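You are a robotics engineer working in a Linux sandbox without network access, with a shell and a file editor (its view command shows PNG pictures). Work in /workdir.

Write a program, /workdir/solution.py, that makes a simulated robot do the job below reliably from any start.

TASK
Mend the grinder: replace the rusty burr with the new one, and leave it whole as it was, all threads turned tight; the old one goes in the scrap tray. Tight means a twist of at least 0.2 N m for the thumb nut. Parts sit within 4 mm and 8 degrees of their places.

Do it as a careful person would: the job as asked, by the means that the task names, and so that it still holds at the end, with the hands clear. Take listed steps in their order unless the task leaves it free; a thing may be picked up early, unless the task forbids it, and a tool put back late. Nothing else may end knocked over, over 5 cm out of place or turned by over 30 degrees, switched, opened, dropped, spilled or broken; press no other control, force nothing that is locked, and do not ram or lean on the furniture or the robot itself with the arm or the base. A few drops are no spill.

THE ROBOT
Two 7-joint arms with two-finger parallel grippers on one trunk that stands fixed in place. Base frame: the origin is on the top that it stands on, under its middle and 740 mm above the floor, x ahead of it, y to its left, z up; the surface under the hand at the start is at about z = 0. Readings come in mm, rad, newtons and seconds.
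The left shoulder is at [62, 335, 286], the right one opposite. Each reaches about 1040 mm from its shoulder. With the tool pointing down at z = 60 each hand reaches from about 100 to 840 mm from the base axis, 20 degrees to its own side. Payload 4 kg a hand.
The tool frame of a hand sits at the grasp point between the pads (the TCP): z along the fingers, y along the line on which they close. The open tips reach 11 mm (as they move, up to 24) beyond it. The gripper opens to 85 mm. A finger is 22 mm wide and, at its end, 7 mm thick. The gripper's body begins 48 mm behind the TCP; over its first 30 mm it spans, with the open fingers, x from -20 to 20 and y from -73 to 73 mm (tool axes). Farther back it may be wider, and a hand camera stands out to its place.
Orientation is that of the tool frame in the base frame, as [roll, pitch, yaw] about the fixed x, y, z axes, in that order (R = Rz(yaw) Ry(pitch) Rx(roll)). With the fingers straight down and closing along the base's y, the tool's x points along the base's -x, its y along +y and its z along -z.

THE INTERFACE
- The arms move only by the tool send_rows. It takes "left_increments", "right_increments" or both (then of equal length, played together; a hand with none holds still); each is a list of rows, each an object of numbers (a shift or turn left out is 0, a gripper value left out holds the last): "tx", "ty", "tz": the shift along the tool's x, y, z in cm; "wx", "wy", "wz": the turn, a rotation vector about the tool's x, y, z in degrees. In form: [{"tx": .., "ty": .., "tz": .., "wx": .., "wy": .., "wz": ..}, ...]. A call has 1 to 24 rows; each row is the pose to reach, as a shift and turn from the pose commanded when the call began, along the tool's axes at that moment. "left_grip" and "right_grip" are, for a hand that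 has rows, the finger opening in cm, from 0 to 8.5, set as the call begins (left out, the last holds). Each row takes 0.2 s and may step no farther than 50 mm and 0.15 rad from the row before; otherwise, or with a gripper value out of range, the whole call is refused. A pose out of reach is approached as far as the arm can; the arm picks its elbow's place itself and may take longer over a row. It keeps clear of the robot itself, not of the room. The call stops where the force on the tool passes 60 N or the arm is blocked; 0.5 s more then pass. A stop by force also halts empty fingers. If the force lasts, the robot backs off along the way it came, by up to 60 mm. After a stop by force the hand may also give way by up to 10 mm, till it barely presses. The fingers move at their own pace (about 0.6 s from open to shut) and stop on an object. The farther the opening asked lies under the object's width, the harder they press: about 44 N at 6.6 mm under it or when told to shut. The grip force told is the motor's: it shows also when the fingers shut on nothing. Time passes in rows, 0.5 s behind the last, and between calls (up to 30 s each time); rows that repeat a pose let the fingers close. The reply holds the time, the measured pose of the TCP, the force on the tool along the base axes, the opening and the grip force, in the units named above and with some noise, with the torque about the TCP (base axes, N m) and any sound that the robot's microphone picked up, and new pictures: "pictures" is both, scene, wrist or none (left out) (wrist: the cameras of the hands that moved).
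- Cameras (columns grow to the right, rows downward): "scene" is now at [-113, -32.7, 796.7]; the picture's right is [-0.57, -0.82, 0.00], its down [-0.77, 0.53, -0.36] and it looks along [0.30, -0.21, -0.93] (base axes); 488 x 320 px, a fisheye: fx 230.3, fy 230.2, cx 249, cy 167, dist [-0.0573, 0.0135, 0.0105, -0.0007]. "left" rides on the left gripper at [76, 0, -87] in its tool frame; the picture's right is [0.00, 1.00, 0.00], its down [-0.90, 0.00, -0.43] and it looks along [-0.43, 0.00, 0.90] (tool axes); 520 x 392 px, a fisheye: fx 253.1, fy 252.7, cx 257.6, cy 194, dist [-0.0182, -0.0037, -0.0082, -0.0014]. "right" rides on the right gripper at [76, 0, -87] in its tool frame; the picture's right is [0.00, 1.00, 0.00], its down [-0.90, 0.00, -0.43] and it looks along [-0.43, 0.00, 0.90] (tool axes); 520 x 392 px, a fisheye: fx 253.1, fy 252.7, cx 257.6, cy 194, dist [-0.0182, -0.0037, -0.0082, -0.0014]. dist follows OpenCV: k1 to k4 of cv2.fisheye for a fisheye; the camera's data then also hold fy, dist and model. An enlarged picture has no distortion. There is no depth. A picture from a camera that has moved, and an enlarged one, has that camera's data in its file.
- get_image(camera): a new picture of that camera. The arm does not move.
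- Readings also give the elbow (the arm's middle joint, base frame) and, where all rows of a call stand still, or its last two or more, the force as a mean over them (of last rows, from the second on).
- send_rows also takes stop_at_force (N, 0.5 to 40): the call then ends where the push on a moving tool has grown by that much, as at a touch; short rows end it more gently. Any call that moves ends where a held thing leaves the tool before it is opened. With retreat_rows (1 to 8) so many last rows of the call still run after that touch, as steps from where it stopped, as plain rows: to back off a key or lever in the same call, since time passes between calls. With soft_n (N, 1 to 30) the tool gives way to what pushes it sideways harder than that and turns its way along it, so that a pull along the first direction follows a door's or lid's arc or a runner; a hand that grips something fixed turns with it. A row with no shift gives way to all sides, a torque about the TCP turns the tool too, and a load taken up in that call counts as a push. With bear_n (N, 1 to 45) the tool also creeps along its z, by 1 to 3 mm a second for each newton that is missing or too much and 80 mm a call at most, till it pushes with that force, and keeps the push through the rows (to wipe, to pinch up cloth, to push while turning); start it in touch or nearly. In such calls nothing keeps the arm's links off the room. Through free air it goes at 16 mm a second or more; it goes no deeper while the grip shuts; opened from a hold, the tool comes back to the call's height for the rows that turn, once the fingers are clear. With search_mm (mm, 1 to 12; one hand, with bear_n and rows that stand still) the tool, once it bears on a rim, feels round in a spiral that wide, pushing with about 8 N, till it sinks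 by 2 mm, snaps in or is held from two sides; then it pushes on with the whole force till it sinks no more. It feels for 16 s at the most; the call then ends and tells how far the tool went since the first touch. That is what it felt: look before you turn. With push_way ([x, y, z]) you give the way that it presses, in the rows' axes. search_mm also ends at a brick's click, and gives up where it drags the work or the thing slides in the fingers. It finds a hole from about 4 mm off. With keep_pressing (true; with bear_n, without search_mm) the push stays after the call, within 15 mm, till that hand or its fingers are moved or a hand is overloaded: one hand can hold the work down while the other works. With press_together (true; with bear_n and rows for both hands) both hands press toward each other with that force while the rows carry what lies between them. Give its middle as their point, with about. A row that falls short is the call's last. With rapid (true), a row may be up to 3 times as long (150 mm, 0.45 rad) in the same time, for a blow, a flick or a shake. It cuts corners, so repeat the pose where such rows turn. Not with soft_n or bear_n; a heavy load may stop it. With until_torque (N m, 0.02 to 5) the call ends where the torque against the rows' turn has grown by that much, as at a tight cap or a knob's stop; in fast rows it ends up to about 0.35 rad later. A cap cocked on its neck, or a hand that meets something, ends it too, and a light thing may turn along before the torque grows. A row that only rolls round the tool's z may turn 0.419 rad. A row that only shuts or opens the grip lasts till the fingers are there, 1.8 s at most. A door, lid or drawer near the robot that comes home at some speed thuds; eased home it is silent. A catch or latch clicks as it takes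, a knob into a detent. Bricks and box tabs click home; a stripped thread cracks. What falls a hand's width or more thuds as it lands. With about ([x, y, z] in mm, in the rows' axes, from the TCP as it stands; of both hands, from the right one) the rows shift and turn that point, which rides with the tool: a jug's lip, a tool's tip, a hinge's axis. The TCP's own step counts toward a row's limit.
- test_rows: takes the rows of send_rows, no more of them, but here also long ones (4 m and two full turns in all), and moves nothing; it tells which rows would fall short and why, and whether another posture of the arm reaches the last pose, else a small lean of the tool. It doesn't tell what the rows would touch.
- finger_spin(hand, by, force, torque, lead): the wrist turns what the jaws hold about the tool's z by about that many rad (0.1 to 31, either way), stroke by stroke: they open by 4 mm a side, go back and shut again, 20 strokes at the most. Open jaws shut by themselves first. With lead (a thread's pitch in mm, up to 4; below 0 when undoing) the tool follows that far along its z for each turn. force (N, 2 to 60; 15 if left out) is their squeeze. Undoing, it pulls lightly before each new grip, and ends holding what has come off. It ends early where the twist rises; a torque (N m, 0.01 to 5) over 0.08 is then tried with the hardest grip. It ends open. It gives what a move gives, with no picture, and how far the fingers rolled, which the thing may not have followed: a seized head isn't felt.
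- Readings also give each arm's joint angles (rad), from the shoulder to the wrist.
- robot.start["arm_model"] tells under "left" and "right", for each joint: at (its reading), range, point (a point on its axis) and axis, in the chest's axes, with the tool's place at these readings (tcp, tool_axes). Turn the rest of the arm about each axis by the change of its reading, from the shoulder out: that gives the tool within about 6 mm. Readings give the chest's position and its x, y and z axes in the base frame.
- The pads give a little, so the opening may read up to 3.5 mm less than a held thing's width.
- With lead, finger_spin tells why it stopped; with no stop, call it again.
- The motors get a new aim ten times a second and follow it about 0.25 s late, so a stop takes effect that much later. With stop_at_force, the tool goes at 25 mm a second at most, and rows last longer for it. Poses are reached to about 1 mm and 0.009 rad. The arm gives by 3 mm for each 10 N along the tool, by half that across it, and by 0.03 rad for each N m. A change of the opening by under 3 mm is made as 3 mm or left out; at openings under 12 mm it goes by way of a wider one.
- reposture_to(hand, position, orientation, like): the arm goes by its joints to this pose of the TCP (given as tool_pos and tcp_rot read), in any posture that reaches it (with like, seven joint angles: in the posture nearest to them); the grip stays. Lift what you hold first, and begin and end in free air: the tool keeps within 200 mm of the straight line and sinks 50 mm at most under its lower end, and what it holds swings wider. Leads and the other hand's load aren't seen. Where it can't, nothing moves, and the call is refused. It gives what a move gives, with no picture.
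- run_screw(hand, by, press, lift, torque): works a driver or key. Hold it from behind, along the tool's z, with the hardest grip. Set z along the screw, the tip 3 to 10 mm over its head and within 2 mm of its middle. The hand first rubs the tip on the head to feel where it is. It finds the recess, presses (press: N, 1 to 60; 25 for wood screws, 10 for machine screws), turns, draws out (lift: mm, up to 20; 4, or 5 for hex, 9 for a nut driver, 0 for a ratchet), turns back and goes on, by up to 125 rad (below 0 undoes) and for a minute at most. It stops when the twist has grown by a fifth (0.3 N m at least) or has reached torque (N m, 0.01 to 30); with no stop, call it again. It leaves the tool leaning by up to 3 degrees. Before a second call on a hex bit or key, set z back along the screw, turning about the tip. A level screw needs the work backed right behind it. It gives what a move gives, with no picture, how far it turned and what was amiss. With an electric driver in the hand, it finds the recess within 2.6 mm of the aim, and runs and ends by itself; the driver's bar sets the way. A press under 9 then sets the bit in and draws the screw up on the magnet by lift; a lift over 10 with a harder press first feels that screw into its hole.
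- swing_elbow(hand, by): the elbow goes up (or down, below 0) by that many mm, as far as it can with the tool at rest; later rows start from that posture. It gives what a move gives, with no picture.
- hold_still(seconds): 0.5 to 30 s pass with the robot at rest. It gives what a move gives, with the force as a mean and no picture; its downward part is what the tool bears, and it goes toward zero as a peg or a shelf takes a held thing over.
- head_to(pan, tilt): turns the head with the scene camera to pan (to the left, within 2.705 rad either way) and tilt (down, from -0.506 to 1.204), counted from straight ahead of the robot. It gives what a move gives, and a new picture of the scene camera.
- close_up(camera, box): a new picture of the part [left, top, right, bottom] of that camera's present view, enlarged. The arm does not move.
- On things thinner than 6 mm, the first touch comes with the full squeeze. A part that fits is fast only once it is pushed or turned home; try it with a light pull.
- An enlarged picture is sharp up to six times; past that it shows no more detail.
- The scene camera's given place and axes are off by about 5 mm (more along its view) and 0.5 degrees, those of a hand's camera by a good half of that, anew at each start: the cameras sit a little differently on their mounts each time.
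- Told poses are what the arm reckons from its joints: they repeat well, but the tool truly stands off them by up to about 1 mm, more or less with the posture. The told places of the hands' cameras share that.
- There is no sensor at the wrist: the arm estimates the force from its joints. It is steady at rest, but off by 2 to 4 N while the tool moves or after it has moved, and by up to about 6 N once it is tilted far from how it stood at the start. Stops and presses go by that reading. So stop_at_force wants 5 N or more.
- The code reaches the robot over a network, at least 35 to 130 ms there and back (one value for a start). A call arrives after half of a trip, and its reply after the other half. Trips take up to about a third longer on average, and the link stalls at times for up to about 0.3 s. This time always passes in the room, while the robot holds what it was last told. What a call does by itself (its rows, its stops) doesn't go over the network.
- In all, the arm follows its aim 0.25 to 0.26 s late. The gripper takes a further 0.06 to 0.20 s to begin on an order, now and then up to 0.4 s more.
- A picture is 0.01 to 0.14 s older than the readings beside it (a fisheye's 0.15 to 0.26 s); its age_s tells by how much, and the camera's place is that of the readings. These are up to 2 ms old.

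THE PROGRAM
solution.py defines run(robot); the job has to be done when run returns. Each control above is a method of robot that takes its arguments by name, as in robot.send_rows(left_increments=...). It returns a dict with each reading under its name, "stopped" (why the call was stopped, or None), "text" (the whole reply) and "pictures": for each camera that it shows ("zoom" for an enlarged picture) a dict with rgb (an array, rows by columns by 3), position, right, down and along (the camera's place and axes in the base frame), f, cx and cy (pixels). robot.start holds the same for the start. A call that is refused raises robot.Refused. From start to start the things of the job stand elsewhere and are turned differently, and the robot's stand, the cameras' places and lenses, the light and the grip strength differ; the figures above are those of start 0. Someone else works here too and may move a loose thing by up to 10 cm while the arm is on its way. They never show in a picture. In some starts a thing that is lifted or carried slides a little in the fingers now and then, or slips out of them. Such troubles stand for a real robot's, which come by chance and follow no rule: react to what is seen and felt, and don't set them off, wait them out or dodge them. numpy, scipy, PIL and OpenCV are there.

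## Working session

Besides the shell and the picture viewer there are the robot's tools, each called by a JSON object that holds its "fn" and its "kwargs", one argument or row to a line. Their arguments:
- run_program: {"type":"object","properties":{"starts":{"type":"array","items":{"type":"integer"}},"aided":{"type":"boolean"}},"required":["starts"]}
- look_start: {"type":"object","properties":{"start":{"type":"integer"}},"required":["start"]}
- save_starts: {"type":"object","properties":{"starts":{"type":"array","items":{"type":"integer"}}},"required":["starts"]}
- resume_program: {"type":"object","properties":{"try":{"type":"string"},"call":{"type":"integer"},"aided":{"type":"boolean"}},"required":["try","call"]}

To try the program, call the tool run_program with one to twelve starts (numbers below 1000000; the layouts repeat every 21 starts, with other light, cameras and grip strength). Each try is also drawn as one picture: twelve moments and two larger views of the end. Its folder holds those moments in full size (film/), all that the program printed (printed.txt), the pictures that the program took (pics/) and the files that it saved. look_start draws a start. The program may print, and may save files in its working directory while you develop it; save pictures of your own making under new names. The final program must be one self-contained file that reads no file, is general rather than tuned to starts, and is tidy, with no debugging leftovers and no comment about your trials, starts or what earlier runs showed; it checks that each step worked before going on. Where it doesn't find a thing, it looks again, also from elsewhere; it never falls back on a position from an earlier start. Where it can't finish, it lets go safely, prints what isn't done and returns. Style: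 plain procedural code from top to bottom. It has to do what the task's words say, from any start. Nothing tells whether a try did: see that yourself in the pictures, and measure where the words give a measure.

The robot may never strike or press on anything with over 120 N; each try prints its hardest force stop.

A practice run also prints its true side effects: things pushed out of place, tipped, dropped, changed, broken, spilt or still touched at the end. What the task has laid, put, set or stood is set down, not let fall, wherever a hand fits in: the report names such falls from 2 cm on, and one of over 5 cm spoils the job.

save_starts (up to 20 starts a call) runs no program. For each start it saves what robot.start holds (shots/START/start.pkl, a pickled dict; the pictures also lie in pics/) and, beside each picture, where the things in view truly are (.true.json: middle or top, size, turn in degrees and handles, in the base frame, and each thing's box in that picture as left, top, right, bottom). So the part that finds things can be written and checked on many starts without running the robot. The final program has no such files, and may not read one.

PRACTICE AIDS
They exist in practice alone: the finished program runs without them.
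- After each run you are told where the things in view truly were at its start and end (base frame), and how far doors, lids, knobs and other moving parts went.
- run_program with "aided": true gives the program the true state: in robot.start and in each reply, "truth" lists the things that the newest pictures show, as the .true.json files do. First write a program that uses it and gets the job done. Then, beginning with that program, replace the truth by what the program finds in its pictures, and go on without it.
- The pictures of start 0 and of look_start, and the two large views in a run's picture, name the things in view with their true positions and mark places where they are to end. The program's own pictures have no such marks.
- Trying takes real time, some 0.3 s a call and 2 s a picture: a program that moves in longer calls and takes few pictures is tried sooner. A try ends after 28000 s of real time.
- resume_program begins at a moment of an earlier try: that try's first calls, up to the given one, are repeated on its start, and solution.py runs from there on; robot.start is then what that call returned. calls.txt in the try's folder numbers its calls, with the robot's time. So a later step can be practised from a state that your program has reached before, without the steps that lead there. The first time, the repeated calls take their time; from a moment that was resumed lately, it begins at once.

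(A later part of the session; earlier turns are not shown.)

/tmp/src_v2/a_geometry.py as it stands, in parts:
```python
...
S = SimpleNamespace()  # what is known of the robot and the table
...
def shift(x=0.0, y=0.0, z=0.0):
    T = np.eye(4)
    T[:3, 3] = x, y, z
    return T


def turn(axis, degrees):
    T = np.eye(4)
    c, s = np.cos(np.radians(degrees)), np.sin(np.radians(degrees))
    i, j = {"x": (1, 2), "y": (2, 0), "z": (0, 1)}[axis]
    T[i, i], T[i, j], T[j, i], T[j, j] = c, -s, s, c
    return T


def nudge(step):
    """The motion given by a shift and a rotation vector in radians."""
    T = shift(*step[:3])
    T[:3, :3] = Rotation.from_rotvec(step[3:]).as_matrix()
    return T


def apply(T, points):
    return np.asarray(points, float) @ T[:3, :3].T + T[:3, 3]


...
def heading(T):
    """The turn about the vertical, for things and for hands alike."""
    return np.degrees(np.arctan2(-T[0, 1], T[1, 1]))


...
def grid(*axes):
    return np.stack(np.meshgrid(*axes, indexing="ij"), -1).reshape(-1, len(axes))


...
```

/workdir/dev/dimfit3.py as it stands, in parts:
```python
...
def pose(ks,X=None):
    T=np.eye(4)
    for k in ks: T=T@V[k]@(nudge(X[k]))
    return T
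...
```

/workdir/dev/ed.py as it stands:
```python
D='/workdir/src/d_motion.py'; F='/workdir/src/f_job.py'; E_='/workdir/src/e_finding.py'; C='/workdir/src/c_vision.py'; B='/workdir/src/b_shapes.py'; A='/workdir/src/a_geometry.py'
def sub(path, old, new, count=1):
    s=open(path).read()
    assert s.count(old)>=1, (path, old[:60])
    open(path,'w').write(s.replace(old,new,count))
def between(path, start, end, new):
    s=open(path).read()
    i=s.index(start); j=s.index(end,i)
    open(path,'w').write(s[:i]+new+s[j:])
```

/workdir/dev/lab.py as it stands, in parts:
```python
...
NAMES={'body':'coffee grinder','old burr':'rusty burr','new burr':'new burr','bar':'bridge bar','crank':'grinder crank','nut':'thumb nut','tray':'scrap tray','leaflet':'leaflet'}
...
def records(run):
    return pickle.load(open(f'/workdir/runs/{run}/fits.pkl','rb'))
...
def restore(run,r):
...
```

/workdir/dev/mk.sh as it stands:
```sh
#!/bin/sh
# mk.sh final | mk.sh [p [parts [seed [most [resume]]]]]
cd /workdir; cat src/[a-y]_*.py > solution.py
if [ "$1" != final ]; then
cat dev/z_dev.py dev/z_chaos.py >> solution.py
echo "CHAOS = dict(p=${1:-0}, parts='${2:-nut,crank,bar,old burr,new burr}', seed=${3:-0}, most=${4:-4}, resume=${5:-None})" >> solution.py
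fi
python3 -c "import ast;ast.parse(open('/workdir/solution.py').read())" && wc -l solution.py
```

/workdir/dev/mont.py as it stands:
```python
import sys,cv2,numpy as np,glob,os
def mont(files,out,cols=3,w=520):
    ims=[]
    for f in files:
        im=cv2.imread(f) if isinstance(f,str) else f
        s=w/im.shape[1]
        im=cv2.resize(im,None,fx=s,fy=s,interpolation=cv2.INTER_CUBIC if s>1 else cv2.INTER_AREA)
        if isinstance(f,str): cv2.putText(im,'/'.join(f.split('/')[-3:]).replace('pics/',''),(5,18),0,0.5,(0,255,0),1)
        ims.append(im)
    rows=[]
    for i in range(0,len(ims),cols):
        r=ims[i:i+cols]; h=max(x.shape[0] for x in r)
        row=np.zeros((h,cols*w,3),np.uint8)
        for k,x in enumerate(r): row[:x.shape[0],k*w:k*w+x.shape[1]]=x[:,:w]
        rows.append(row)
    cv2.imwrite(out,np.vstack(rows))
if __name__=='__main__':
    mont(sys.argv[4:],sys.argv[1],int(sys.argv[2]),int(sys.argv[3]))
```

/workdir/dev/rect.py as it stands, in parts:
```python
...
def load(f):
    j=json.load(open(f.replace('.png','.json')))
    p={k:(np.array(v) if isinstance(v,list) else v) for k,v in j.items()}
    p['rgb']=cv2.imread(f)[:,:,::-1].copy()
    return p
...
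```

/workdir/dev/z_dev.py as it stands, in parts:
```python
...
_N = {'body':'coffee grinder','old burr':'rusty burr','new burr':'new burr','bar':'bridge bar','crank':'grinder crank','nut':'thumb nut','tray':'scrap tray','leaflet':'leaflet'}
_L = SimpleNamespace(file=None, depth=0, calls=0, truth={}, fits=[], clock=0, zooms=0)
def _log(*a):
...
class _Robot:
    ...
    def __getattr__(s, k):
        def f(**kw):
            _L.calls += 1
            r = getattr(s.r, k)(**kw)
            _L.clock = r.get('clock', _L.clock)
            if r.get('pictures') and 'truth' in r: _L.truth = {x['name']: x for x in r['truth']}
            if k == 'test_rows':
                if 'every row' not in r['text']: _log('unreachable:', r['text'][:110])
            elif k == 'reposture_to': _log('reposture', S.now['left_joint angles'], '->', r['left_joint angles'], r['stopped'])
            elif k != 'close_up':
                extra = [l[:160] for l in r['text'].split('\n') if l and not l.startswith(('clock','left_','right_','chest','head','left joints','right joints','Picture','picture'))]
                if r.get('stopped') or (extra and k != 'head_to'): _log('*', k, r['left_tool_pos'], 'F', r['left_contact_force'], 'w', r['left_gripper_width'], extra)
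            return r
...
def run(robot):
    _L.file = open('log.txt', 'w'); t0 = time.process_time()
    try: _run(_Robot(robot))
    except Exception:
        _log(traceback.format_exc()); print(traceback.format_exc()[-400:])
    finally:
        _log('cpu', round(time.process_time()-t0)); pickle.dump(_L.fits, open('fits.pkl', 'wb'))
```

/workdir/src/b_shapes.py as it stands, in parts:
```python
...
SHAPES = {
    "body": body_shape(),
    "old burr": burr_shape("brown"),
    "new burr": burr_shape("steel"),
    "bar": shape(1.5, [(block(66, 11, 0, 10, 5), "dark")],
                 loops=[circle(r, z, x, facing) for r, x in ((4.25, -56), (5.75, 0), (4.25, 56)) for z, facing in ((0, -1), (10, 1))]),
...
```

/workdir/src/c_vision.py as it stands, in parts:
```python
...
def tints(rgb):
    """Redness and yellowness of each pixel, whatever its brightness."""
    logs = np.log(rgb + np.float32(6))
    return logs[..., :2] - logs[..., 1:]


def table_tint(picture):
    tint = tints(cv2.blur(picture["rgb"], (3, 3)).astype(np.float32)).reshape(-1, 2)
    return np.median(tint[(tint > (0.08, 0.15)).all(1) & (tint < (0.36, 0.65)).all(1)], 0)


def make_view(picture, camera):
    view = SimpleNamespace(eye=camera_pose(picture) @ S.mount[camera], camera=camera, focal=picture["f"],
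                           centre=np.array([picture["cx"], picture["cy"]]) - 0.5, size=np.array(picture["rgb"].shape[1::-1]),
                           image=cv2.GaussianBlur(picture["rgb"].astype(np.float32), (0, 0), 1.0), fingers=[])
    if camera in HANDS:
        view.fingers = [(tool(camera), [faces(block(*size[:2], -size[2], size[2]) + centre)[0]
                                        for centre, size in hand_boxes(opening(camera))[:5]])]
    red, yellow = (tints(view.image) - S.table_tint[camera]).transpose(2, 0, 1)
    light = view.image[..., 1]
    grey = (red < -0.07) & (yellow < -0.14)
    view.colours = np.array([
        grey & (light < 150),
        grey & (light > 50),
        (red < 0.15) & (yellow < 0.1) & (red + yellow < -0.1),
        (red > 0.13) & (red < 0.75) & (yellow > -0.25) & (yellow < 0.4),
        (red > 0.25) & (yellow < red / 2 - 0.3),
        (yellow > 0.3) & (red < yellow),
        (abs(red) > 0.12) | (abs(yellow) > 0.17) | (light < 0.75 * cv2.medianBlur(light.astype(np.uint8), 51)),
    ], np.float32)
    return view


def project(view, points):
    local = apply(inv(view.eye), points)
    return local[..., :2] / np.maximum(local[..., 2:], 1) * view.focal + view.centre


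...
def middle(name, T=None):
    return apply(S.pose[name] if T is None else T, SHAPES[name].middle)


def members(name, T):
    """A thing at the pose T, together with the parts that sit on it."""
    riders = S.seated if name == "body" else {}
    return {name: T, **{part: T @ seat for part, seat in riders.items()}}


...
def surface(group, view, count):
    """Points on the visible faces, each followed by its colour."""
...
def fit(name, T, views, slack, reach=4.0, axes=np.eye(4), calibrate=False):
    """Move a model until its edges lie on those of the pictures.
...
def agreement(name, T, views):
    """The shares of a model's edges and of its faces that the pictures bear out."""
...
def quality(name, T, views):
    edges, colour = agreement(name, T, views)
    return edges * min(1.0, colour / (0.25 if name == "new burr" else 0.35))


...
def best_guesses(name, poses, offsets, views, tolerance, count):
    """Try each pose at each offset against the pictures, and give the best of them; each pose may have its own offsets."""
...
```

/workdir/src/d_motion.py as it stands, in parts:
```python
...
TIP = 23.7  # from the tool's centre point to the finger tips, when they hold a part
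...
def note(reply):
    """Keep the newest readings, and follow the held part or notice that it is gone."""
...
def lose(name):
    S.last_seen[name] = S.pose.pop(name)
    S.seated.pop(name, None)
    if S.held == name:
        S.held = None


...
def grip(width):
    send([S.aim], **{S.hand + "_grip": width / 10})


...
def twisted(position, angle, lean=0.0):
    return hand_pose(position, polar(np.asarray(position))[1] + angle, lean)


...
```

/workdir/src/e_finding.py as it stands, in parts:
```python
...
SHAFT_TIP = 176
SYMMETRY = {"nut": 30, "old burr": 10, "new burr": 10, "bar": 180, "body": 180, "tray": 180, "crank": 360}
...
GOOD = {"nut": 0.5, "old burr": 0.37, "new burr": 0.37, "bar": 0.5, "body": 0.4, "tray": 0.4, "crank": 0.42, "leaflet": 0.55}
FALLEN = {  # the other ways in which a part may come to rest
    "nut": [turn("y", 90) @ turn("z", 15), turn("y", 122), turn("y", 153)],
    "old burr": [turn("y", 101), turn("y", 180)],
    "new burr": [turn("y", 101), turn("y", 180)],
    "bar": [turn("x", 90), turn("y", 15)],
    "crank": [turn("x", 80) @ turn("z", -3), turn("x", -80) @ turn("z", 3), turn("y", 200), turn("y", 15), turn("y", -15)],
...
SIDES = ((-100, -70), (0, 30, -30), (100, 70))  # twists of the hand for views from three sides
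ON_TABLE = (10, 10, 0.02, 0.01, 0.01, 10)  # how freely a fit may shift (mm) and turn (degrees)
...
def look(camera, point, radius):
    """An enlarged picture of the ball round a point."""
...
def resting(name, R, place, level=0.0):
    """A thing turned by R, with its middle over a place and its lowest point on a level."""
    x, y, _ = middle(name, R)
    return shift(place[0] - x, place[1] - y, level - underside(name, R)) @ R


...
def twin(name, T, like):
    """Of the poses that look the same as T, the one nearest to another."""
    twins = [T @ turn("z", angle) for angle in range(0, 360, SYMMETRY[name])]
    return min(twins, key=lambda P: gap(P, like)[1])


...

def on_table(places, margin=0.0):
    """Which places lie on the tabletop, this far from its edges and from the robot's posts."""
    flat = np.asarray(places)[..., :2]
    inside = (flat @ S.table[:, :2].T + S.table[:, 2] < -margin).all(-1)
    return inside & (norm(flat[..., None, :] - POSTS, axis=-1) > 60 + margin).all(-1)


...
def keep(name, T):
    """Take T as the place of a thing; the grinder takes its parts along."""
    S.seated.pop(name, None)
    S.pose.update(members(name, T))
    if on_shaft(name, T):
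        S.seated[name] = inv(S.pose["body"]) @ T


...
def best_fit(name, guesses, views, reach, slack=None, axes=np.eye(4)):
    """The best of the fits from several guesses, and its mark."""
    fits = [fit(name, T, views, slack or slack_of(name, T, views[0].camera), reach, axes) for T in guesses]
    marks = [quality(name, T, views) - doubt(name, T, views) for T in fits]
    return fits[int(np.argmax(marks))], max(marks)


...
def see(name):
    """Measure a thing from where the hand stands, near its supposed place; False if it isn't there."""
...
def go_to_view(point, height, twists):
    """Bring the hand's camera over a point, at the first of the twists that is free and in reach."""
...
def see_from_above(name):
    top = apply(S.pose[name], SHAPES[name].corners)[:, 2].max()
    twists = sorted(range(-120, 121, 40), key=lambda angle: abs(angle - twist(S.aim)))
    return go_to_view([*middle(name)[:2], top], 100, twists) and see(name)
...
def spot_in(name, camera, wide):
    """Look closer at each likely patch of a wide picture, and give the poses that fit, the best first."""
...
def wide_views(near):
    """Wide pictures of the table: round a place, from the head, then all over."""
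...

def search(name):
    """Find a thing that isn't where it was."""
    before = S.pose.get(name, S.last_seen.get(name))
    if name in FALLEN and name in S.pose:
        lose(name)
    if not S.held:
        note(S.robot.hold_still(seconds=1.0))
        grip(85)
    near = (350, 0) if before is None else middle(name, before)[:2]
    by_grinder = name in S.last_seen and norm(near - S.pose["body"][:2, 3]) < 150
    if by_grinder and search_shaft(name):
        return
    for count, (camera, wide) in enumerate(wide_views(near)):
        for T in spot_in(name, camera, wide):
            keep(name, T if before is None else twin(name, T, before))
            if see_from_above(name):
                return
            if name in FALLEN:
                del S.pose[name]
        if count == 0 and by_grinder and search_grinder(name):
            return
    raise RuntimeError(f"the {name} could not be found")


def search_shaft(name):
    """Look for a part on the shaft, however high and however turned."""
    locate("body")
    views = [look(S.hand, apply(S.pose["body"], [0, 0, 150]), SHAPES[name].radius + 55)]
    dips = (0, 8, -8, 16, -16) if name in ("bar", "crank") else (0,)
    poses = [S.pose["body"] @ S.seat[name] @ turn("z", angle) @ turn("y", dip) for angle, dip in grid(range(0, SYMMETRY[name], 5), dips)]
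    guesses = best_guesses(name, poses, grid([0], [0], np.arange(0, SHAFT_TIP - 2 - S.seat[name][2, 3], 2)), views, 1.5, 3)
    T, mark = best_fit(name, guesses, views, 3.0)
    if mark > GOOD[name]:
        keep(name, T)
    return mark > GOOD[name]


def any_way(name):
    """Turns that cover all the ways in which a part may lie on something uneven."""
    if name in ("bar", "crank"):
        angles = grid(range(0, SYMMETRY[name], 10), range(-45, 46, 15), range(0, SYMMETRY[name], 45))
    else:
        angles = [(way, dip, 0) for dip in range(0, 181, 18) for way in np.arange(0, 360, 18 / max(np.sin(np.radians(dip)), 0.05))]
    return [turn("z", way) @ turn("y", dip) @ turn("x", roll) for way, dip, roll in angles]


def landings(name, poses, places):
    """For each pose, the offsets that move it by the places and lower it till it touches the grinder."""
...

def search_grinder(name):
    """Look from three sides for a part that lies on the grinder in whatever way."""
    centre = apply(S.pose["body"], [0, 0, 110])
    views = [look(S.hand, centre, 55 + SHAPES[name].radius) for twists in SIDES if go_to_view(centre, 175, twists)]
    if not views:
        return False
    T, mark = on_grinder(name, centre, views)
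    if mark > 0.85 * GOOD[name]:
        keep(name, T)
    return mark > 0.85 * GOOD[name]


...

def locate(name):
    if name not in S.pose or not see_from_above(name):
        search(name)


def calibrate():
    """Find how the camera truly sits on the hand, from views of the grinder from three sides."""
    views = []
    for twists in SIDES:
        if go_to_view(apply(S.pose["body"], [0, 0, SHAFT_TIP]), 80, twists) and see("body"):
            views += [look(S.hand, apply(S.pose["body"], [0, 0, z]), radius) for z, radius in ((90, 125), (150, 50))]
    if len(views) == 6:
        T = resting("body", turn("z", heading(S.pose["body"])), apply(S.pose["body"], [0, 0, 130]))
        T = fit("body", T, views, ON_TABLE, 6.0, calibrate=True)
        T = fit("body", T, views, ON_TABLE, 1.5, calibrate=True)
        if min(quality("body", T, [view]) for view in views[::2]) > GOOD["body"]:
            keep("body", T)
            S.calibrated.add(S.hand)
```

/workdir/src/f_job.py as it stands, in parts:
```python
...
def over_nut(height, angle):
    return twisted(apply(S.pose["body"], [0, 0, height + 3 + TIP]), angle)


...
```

View /tmp/a.png

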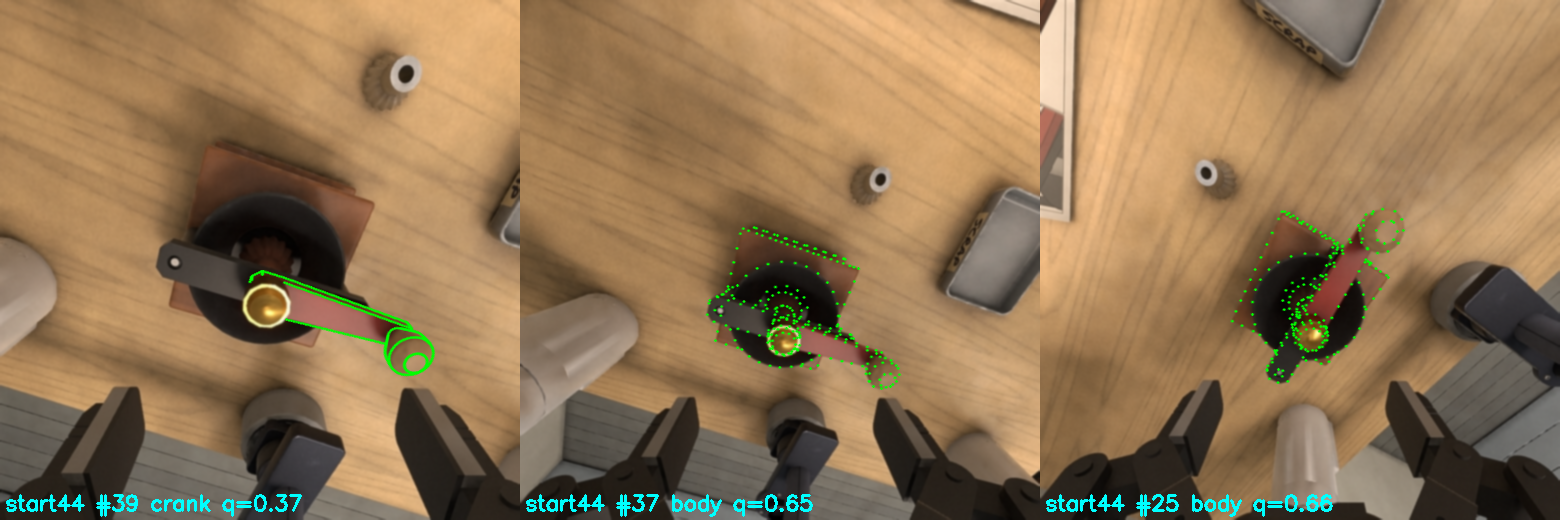

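```bash
cd /workdir && ls shots | head -30; cat > /tmp/t.py <<'E'
exec(open('dev/lab.py').read())
st=pickle.load(open('shots/1/start.pkl','rb'))
m=st['arm_model']['left']; print(m); print(st['chest position'] if 'chest position' in st else st.keys())
E
python3 /tmp/t.py
```

```text
0
1
10
11
12
13
14
15
16
17
18
19
2
20
3
4
5
6
7
8
9
{'at': [-0.06405, 0.23981, -0.57369, 1.54008, 0.12863, 1.40132, 2.62288], 'range': [[-3.05433, 3.05433], [-2.19911, 2.19911], [-3.05433, 3.05433], [0.03491, 2.53073], [-3.05433, 3.05433], [-2.04204, 2.04204], [-3.05433, 3.05433]], 'point': [[60.0, 330.0, -128.3], [59.7, 335.4, 0.0], [109.1, 344.9, 204.4], [155.9, 342.6, 409.6], [331.3, 235.2, 375.1], [421.9, 183.2, 357.1], [421.4, 182.8, 189.7]], 'axis': [[0.0, 0.0, -1.0], [-0.0641, 0.9979, 0.0], [0.2369, 0.0152, 0.9714], [0.4723, 0.8719, -0.1289], [0.8558, -0.4887, -0.1695], [0.4955, 0.8686, -0.0025], [-0.002, -0.0017, -1.0]], 'slides': [False, False, False, False, False, False, False], 'tcp': [421.2, 182.6, 47.6], 'tool_axes': [[-1.0, -0.0003, 0.002], [-0.0003, 1.0, -0.0017], [-0.002, -0.0017, -1.0]]}
[0.0, -0.0, 285.8]
```

View /workdir/runs/024_start43/film.png

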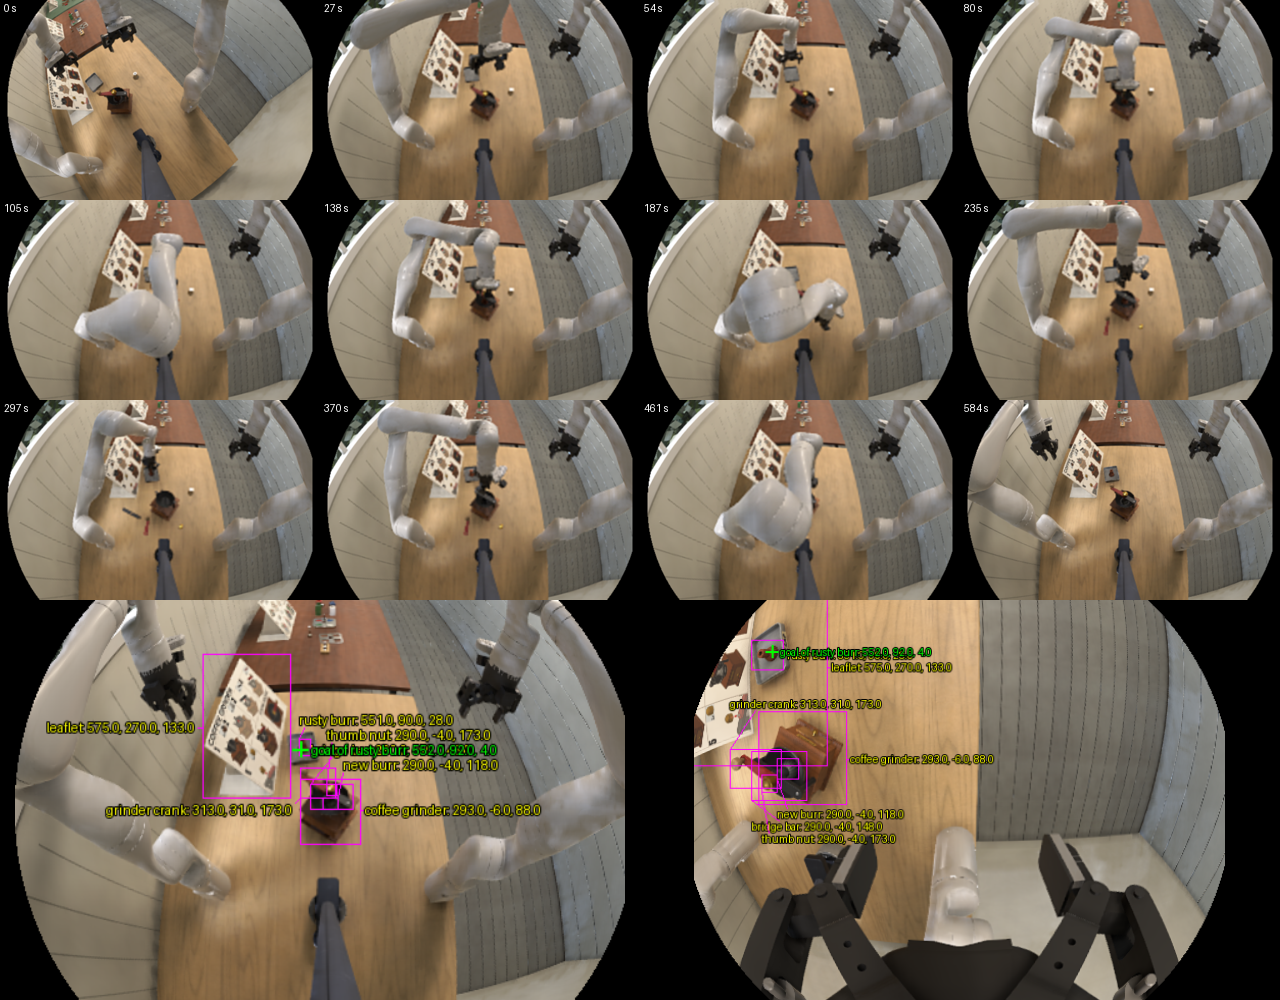

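```bash
cd /workdir && cat > dev/fk.py <<'E'
def fk(q, m=pickle.load(open('/workdir/shots/1/start.pkl','rb'))['arm_model']['left']):
    T=shift(z=285.8); pts=[]
    for a,a0,p,ax in zip(q,m['at'],m['point'],m['axis']):
        pts.append(apply(T,p)); T=T@shift(*p)@nudge(np.r_[0,0,0,np.array(ax)*(a-a0)])@shift(*-np.array(p))
    return np.array(pts+[apply(T,m['tcp'])])
E
cat > /tmp/t.py <<'E'
exec(open('dev/lab.py').read()); exec(open('dev/fk.py').read())
print(fk([-0.349, 1.056, -2.098, 2.265, 0.843, 1.555, 0.033]))
r=records('024_start43')[-1]; 
W=np.vstack(r['fixtures'][4:]); W=W[W[:,2]==0]; print(W[W[:,1]>300][::4,:2].T.round())
E
python3 /tmp/t.py; grep -h reposture runs/024_*/log.txt | sed 's/.*reposture//' | cut -c1-70; grep -l "leant" runs/*/log.txt
```

```text
[[ 60.   330.   157.5 ]
 [ 58.19 335.1  285.8 ]
 [228.09 403.66 389.46]
 [396.52 468.41 497.82]
 [293.87 287.11 507.08]
 [243.31 193.97 509.33]
 [238.97 189.33 342.05]
 [235.39 185.34 200.06]]
[[-220. -220. -220. -189.  684.  728.  772.  643.  569.  491.  412.  333.  254.  176.   97.   18.  -60. -139.  625.]
 [ 498.  419.  339.  509.  489.  425.  362.  508.  509.  510.  511.  513.  514.  515.  516.  517.  518.  519.  509.]]
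 [2.128, 0.421, 1.95, 1.578, -0.396, 1.717, -1.478] -> [0.967, 0.003, 
 [-0.276, 0.613, -1.92, 1.531, 0.586, 1.798, 1.356] -> [0.574, 0.017, 
 [-0.349, 1.056, -2.098, 2.265, 0.843, 1.555, 0.033] -> [0.529, 0.012,
 [-0.126, 0.08, -1.206, 1.531, 0.077, 1.58, 1.686] -> [0.627, 0.016, -
 [-0.035, 0.059, -0.998, 1.531, 0.051, 1.58, 1.012] -> [0.639, 0.014, 
 [2.229, 0.358, 1.909, 1.581, -0.34, 1.682, -1.567] -> [1.11, 0.0, 0.2
 [-0.239, 0.576, -1.885, 1.527, 0.56, 1.78, 1.388] -> [0.691, 0.01, -0
 [1.871, 0.408, 1.932, 1.576, -0.38, 1.707, -1.504] -> [0.887, 0.002, 
 [0.742, -0.01, 0.979, 1.562, 0.014, 1.585, 0.012] -> [0.733, -0.003, 
 [-0.6, 0.51, -1.819, 1.527, 0.501, 1.731, 1.473] -> [0.367, 0.016, -0
 [-0.681, 0.218, -1.471, 1.515, 0.215, 1.611, 1.864] -> [0.375, 0.017,
 [-0.621, 0.644, -1.937, 1.525, 0.616, 1.826, 1.309] -> [0.297, 0.017,
 [1.888, 0.457, 1.963, 1.576, -0.424, 1.738, -1.443] -> [0.761, 0.005,
 [-0.532, 0.52, -1.827, 1.524, 0.511, 1.742, 1.466] -> [0.396, 0.017, 
 [-0.347, 0.054, -0.974, 1.531, 0.042, 1.578, -2.114] -> [0.126, 0.026
 [1.768, 0.478, 1.974, 1.573, -0.442, 1.751, -1.422] -> [0.642, 0.012,
 [-0.571, 0.607, -1.899, 1.52, 0.585, 1.805, 1.358] -> [0.286, 0.023, 
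 [0.955, -0.01, 0.974, 1.567, 0.012, 1.58, 0.021] -> [0.953, -0.01, 0.
 [2.463, 0.037, 2.058, 1.576, -0.037, 1.581, -1.972] -> [1.388, -0.01,
runs/024_start43/log.txt
```

```bash
cd /workdir && cat > /tmp/e.py <<'E'
exec(open('dev/ed.py').read())
Z='/workdir/dev/z_dev.py'
sub(Z,"fits=[], clock=0, zooms=0)","fits=[], clock=0, zooms=0, arm=[])")
sub(Z,"            if k == 'test_rows':","            if k not in ('test_rows', 'close_up'): _L.arm.append((_L.calls, k, len(kw.get('left_increments', [])), r['left_tool_pos'], r['left_joint angles'], r['left_elbow'], r['clock']))\n            if k == 'test_rows':")
sub(Z,"pickle.dump(_L.fits, open('fits.pkl', 'wb'))","pickle.dump(_L.fits, open('fits.pkl', 'wb')); pickle.dump(_L.arm, open('arm.pkl', 'wb'))")
sub(Z,"'Picture','picture'))]","'Picture','picture','hardest press','stops so far'))]")
E
python3 /tmp/e.py; cat > dev/t7.py <<'E'
exec(open('dev/lab.py').read())
out=[]
for d in sorted(glob.glob('runs/019_*')+glob.glob('runs/02[0-4]_*')):
    run=d[5:]
    if not os.path.exists(d+'/fits.pkl'): continue
    for r in records(run):
        t=r['truth'].get(NAMES[r['name']])
        if not t or r['views'][0]['camera']!='left' or r['name']=='leaflet': continue
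        if norm(middle(r['name'],r['T'])-t['centre'])>(6 if r['name']=='body' else 3): continue
        if r['name']=='body' and np.random.rand()<0.7: continue
        try: views=restore(run,r)
        except Exception as e: continue
        v=views[0]; p=surface(members(r['name'],r['T']),v,400)
        if len(p)<10: continue
        u,w=np.round(project(v,p[:,:3])).astype(int).T
        out.append(dict(run=run,call=v.call,name=r['name'],ec=agreement(r['name'],r['T'],views),tint=(tints(v.image)-S.table_tint['left'])[w,u],light=v.image[w,u,1],col=p[:,3]))
pickle.dump(out,open('/tmp/col.pkl','wb'))
for n in NAMES:
    o=sorted([x for x in out if x['name']==n],key=lambda x:x['ec'][1])
    if o: print(n,len(o),[(x['run'],x['call'],round(x['ec'][0],2),round(x['ec'][1],2)) for x in o[:6]], '\n   edges', [(x['run'],x['call'],round(x['ec'][0],2)) for x in sorted(o,key=lambda x:x['ec'][0])[:6]])
E
time python3 dev/t7.py 2>&1 | sed 's/np.float[0-9]*//g'
```

```text
body 219 [('021_start10', 94, (0.61), (0.56)), ('020_start9', 99, (0.71), (0.57)), ('020_start9', 120, (0.72), (0.58)), ('022_start7', 94, (0.62), (0.59)), ('024_start51', 101, (0.66), (0.61)), ('021_start5', 103, (0.65), (0.61))] 
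   edges [('021_start0', 565, (0.52)), ('021_start8', 365, (0.52)), ('022_start15', 166, (0.53)), ('020_start16', 416, (0.54)), ('024_start49', 336, (0.55)), ('024_start45', 411, (0.55))]
old burr 115 [('022_start15', 245, (0.4), (0.4)), ('024_start47', 189, (0.55), (0.91)), ('020_start0', 168, (0.55), (0.91)), ('024_start47', 192, (0.57), (0.91)), ('020_start0', 177, (0.53), (0.93)), ('024_start49', 176, (0.5), (0.94))] 
   edges [('022_start15', 245, (0.4)), ('021_start6', 197, (0.44)), ('022_start11', 253, (0.44)), ('024_start47', 178, (0.46)), ('022_start19', 211, (0.47)), ('020_start16', 204, (0.47))]
new burr 205 [('024_start50', 37, (0.57), (0.22)), ('020_start16', 37, (0.55), (0.23)), ('022_start14', 37, (0.54), (0.23)), ('022_start19', 292, (0.55), (0.24)), ('020_start16', 44, (0.57), (0.24)), ('022_start20', 37, (0.56), (0.25))] 
   edges [('022_start19', 281, (0.32)), ('022_start15', 287, (0.4)), ('022_start19', 272, (0.42)), ('022_start19', 267, (0.46)), ('024_start51', 202, (0.46)), ('024_start51', 214, (0.47))]
bar 263 [('022_start20', 285, (0.89), (0.36)), ('022_start20', 282, (0.91), (0.78)), ('022_start20', 291, (0.9), (0.83)), ('021_start1', 154, (0.81), (0.83)), ('020_start16', 170, (0.8), (0.85)), ('020_start9', 151, (0.8), (0.85))] 
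   edges [('024_start48', 242, (0.6)), ('022_start11', 344, (0.61)), ('020_start0', 225, (0.62)), ('021_start0', 359, (0.63)), ('022_start11', 341, (0.64)), ('021_start4', 260, (0.64))]
crank 372 [('024_start44', 39, (0.69), (0.19)), ('021_start2', 39, (0.71), (0.22)), ('020_start3', 37, (0.54), (0.29)), ('022_start3', 37, (0.52), (0.31)), ('024_start42', 35, (0.66), (0.31)), ('021_start1', 503, (0.65), (0.32))] 
   edges [('024_start45', 287, (0.44)), ('024_start45', 286, (0.44)), ('021_start4', 350, (0.45)), ('021_start6', 327, (0.45)), ('022_start3', 415, (0.46)), ('021_start1', 352, (0.49))]
nut 453 [('023_start17', 271, (0.72), (0.58)), ('023_start17', 445, (0.73), (0.6)), ('023_start17', 416, (0.73), (0.61)), ('021_start5', 336, (0.78), (0.63)), ('023_start17', 184, (0.7), (0.63)), ('023_start17', 329, (0.72), (0.64))] 
   edges [('021_start2', 336, (0.48)), ('021_start2', 331, (0.51)), ('022_start12', 322, (0.52)), ('022_start15', 117, (0.53)), ('020_start0', 300, (0.53)), ('020_start0', 321, (0.53))]
tray 67 [('024_start47', 43, (0.68), (0.74)), ('024_start47', 177, (0.73), (0.77)), ('024_start53', 179, (0.71), (0.78)), ('020_start9', 42, (0.7), (0.78)), ('020_start9', 172, (0.71), (0.79)), ('024_start53', 45, (0.63), (0.83))] 
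   edges [('024_start46', 40, (0.6)), ('022_start11', 43, (0.61)), ('021_start8', 43, (0.61)), ('020_start18', 43, (0.61)), ('021_start4', 40, (0.61)), ('022_start13', 40, (0.62))]
real	1m5.079s
user	0m59.935s
sys	0m1.364s
```

```bash
cd /workdir && cat > /tmp/t.py <<'E'
import pickle,numpy as np,cv2
o=pickle.load(open('/tmp/col.pkl','rb'))
ims=[]
for n,c in (('crank',4),('new burr',2),('old burr',3),('bar',0),('nut',5),('body',3)):
    H=np.zeros((400,400),np.float32)
    for x in o:
        if x['name']==n:
            t=x['tint'][x['col']==c]
            i=np.clip(((1.2-t[:,1])*200).astype(int),0,399); j=np.clip(((t[:,0]+0.6)*200).astype(int),0,399); np.add.at(H,(i,j),1)
    im=cv2.applyColorMap((np.log1p(H)/np.log1p(H).max()*255).astype(np.uint8),cv2.COLORMAP_INFERNO)
    for k in np.arange(-0.8,1.5,0.2):
        col=(200,200,200) if abs(k)<1e-6 else (70,70,70)
        cv2.line(im,(int((k+.6)*200),0),(int((k+.6)*200),399),col); cv2.line(im,(0,int((1.2-k)*200)),(399,int((1.2-k)*200)),col)
    cv2.putText(im,n,(5,20),0,0.7,(255,255,0),2); ims.append(im)
cv2.imwrite('/tmp/a.png',np.vstack([np.hstack(ims[:3]),np.hstack(ims[3:])]))
E
python3 /tmp/t.py
```

```text
(no output)
```

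View /tmp/a.png

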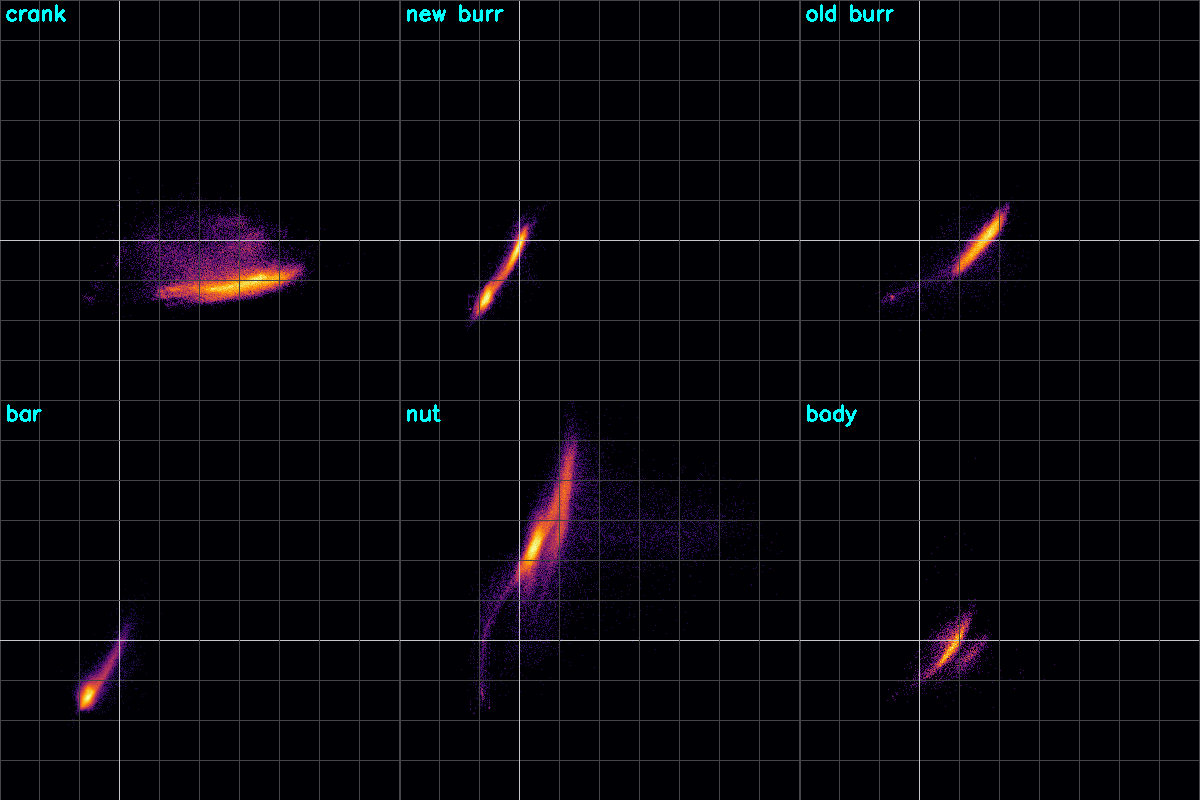

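```bash
cd /workdir && cat > /tmp/e.py <<'E'
exec(open('dev/ed.py').read())
sub(C,'(red > 0.25) & (yellow < red / 2 - 0.3)','(red > 0.1) & (yellow < red / 2 - 0.28)')
sub(C,'(0.25 if name == "new burr" else 0.35)','(0.22 if name == "new burr" else 0.35)')
between(E_,'def search(name):','def any_way(name):','''def search(name):
    """Find a thing that isn't where it was."""
    before = S.pose.get(name, S.last_seen.get(name))
    if name in FALLEN and name in S.pose:
        lose(name)
    if not S.held:
        note(S.robot.hold_still(seconds=1.0))
        grip(85)
    near = (350, 0) if before is None else middle(name, before)[:2]
    by_grinder = name in S.last_seen and norm(near - S.pose["body"][:2, 3]) < 150
    if by_grinder:
        locate("body")
        if search_shaft(name, [look(S.hand, above_body(150), SHAPES[name].radius + 55)]):
            return
    for count, (camera, wide) in enumerate(wide_views(near)):
        for T in spot_in(name, camera, wide):
            keep(name, T if before is None else twin(name, T, before))
            if see_from_above(name):
                return
            if name in FALLEN:
                del S.pose[name]
        if count == 0 and by_grinder:
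            views = [look(S.hand, above_body(125), SHAPES[name].radius + 60)
                     for twists in SIDES if go_to_view(above_body(110), 175, twists)]
            if views and (search_shaft(name, views) or search_grinder(name, views)):
                return
    raise RuntimeError(f"the {name} could not be found")


def search_shaft(name, views):
    """Look for a part on the shaft, however high and however turned."""
    seat = S.pose["body"] @ S.seat[name]
    dips = (0, 8, -8, 16, -16) if name in ("bar", "crank") else (0,)
    poses = [seat @ turn("z", angle) @ turn("y", dip) for angle, dip in grid(range(0, SYMMETRY[name], 5), dips)]
    guesses = best_guesses(name, poses, grid([0], [0], np.arange(0, SHAFT_TIP - 2 - seat[2, 3], 2)), views, 1.5, 3)
    T, mark = best_fit(name, guesses, views, 3.0)
    if mark > GOOD[name]:
        keep(name, T)
    return mark > GOOD[name]


''')
between(E_,'def search_grinder(name):','def locate(name):','''def search_grinder(name, views):
    """Look for a part that lies on the grinder in whatever way."""
    step = 3 + SHAPES[name].radius / 30
    places = grid(*[np.arange(-75, 76, step)] * 2)
    poses = [shift(*above_body(200) - middle(name, R)) @ R for R in any_way(name)]
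    offsets = list(landings(name, poses, places[norm(places, axis=1) < 80]))
    guesses = best_guesses(name, poses, offsets, views, 0.7 * step, 12)
    if SYMMETRY[name] < 90:
        poses = [shift(*middle(name, guesses[0]) - middle(name, T)) @ T for T in poses]
        guesses += best_guesses(name, poses, grid(*[np.arange(-7.5, 8, 1.5)] * 3), views, 1.0, 20)
    T, mark = best_fit(name, guesses, views, 4.0, (10, 10, 10, 15, 15, 15))
    if mark > 0.85 * GOOD[name]:
        keep(name, T)
    return mark > 0.85 * GOOD[name]


''')
s=open(E_).read(); i=s.index('def calibrate():')
open(E_,'w').write(s[:i]+'''def calibrate():
    """Find from three sides how the camera truly sits on the hand, and how the crank sits on the grinder."""
    views = []
    for twists in SIDES:
        if go_to_view(above_body(SHAFT_TIP), 80, twists) and see("body"):
            views += [look(S.hand, above_body(z), radius) for z, radius in ((90, 125), (150, 50))]
    if len(views) < 6:
        return False
    T = resting("body", turn("z", heading(S.pose["body"])), above_body(130))
    T = fit("body", T, views, ON_TABLE, 6.0, calibrate=True)
    T = fit("body", T, views, ON_TABLE, 1.5, calibrate=True)
    if min(quality("body", T, [view]) for view in views[::2]) < GOOD["body"]:
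        return False
    keep("body", T)
    S.calibrated.add(S.hand)
    return search_shaft("crank", views[::2])
''')
sub(E_,'''def on_table(places''','''def above_body(height):
    return apply(S.pose["body"], [0, 0, height])


def on_table(places''')
sub(F,'''        calibrate()
        if S.calibrated:
            break
        search("body")
    if not (S.calibrated and search_shaft("crank")):
''','''        if calibrate():
            break
        search("body")
    else:
''')
sub(F,'twisted(apply(S.pose["body"], [0, 0, height + 3 + TIP]), angle)','twisted(above_body(height + 3 + TIP), angle)')
E
python3 /tmp/e.py; dev/mk.sh
```

```text
1592 solution.py
```

{"fn": "run_program", "kwargs": {
  "starts": [43,44],
  "aided": true
}}

```text
start 43: the program ran to its end; ended at 602 s after 357 calls; force stops 0; side effects: none; picture: runs/025_start43/film.png
truly, at the start (base frame, mm): coffee grinder middle [293.0, -6.0, 88.0], turned 57.0 degrees; new burr middle [404.0, -175.0, 24.0], turned 126.0 degrees; bridge bar middle [290.0, -5.0, 148.0], turned 57.0 degrees; grinder crank middle [313.0, 31.0, 174.0], turned 57.0 degrees; thumb nut middle [290.0, -5.0, 173.0], turned 57.0 degrees; rusty burr middle [290.0, -5.0, 118.0], turned 57.0 degrees; scrap top [552.0, 92.0, 4.0], turned 11.0 degrees; leaflet middle [575.0, 270.0, 133.0], turned -1.0 degrees; scrap tray middle [552.0, 92.0, 13.0], turned 11.0 degrees
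truly, at the end (base frame, mm): coffee grinder middle [294.0, -9.0, 88.0], turned 59.0 degrees; new burr middle [291.0, -7.0, 118.0], turned 119.0 degrees; bridge bar middle [291.0, -8.0, 148.0], turned 59.0 degrees; grinder crank middle [314.0, 28.0, 173.0], turned 58.0 degrees; thumb nut middle [291.0, -7.0, 173.0], turned 163.0 degrees; rusty burr middle [553.0, 91.0, 28.0], turned 72.0 degrees; scrap top [552.0, 92.0, 4.0], turned 11.0 degrees; leaflet middle [575.0, 270.0, 133.0], turned -1.0 degrees
Done: the new burr is in, the nut is tight and the rusty burr is in the tray.

start 44: the program ran to its end; ended at 562 s after 359 calls; force stops 0; side effects: none; picture: runs/025_start44/film.png
truly, at the start (base frame, mm): coffee grinder middle [201.0, 109.0, 88.0], turned -85.0 degrees; new burr middle [356.0, 65.0, 24.0], turned 107.0 degrees; bridge bar middle [204.0, 109.0, 148.0], turned -85.0 degrees; grinder crank middle [208.0, 67.0, 174.0], turned -85.0 degrees; thumb nut middle [204.0, 109.0, 173.0], turned -85.0 degrees; rusty burr middle [204.0, 109.0, 118.0], turned -85.0 degrees; scrap top [352.0, -128.0, 4.0], turned -176.0 degrees; leaflet middle [623.0, 19.0, 133.0], turned -80.0 degrees; scrap tray middle [352.0, -128.0, 13.0], turned -176.0 degrees
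truly, at the end (base frame, mm): coffee grinder middle [201.0, 109.0, 88.0], turned -85.0 degrees; new burr middle [205.0, 110.0, 118.0], turned 98.0 degrees; bridge bar middle [204.0, 109.0, 148.0], turned -85.0 degrees; grinder crank middle [208.0, 67.0, 173.0], turned -85.0 degrees; thumb nut middle [204.0, 109.0, 173.0], turned 139.0 degrees; rusty burr middle [352.0, -128.0, 28.0], turned -79.0 degrees; scrap top [352.0, -128.0, 4.0], turned -176.0 degrees
Done: the new burr is in, the nut is tight and the rusty burr is in the tray.
```

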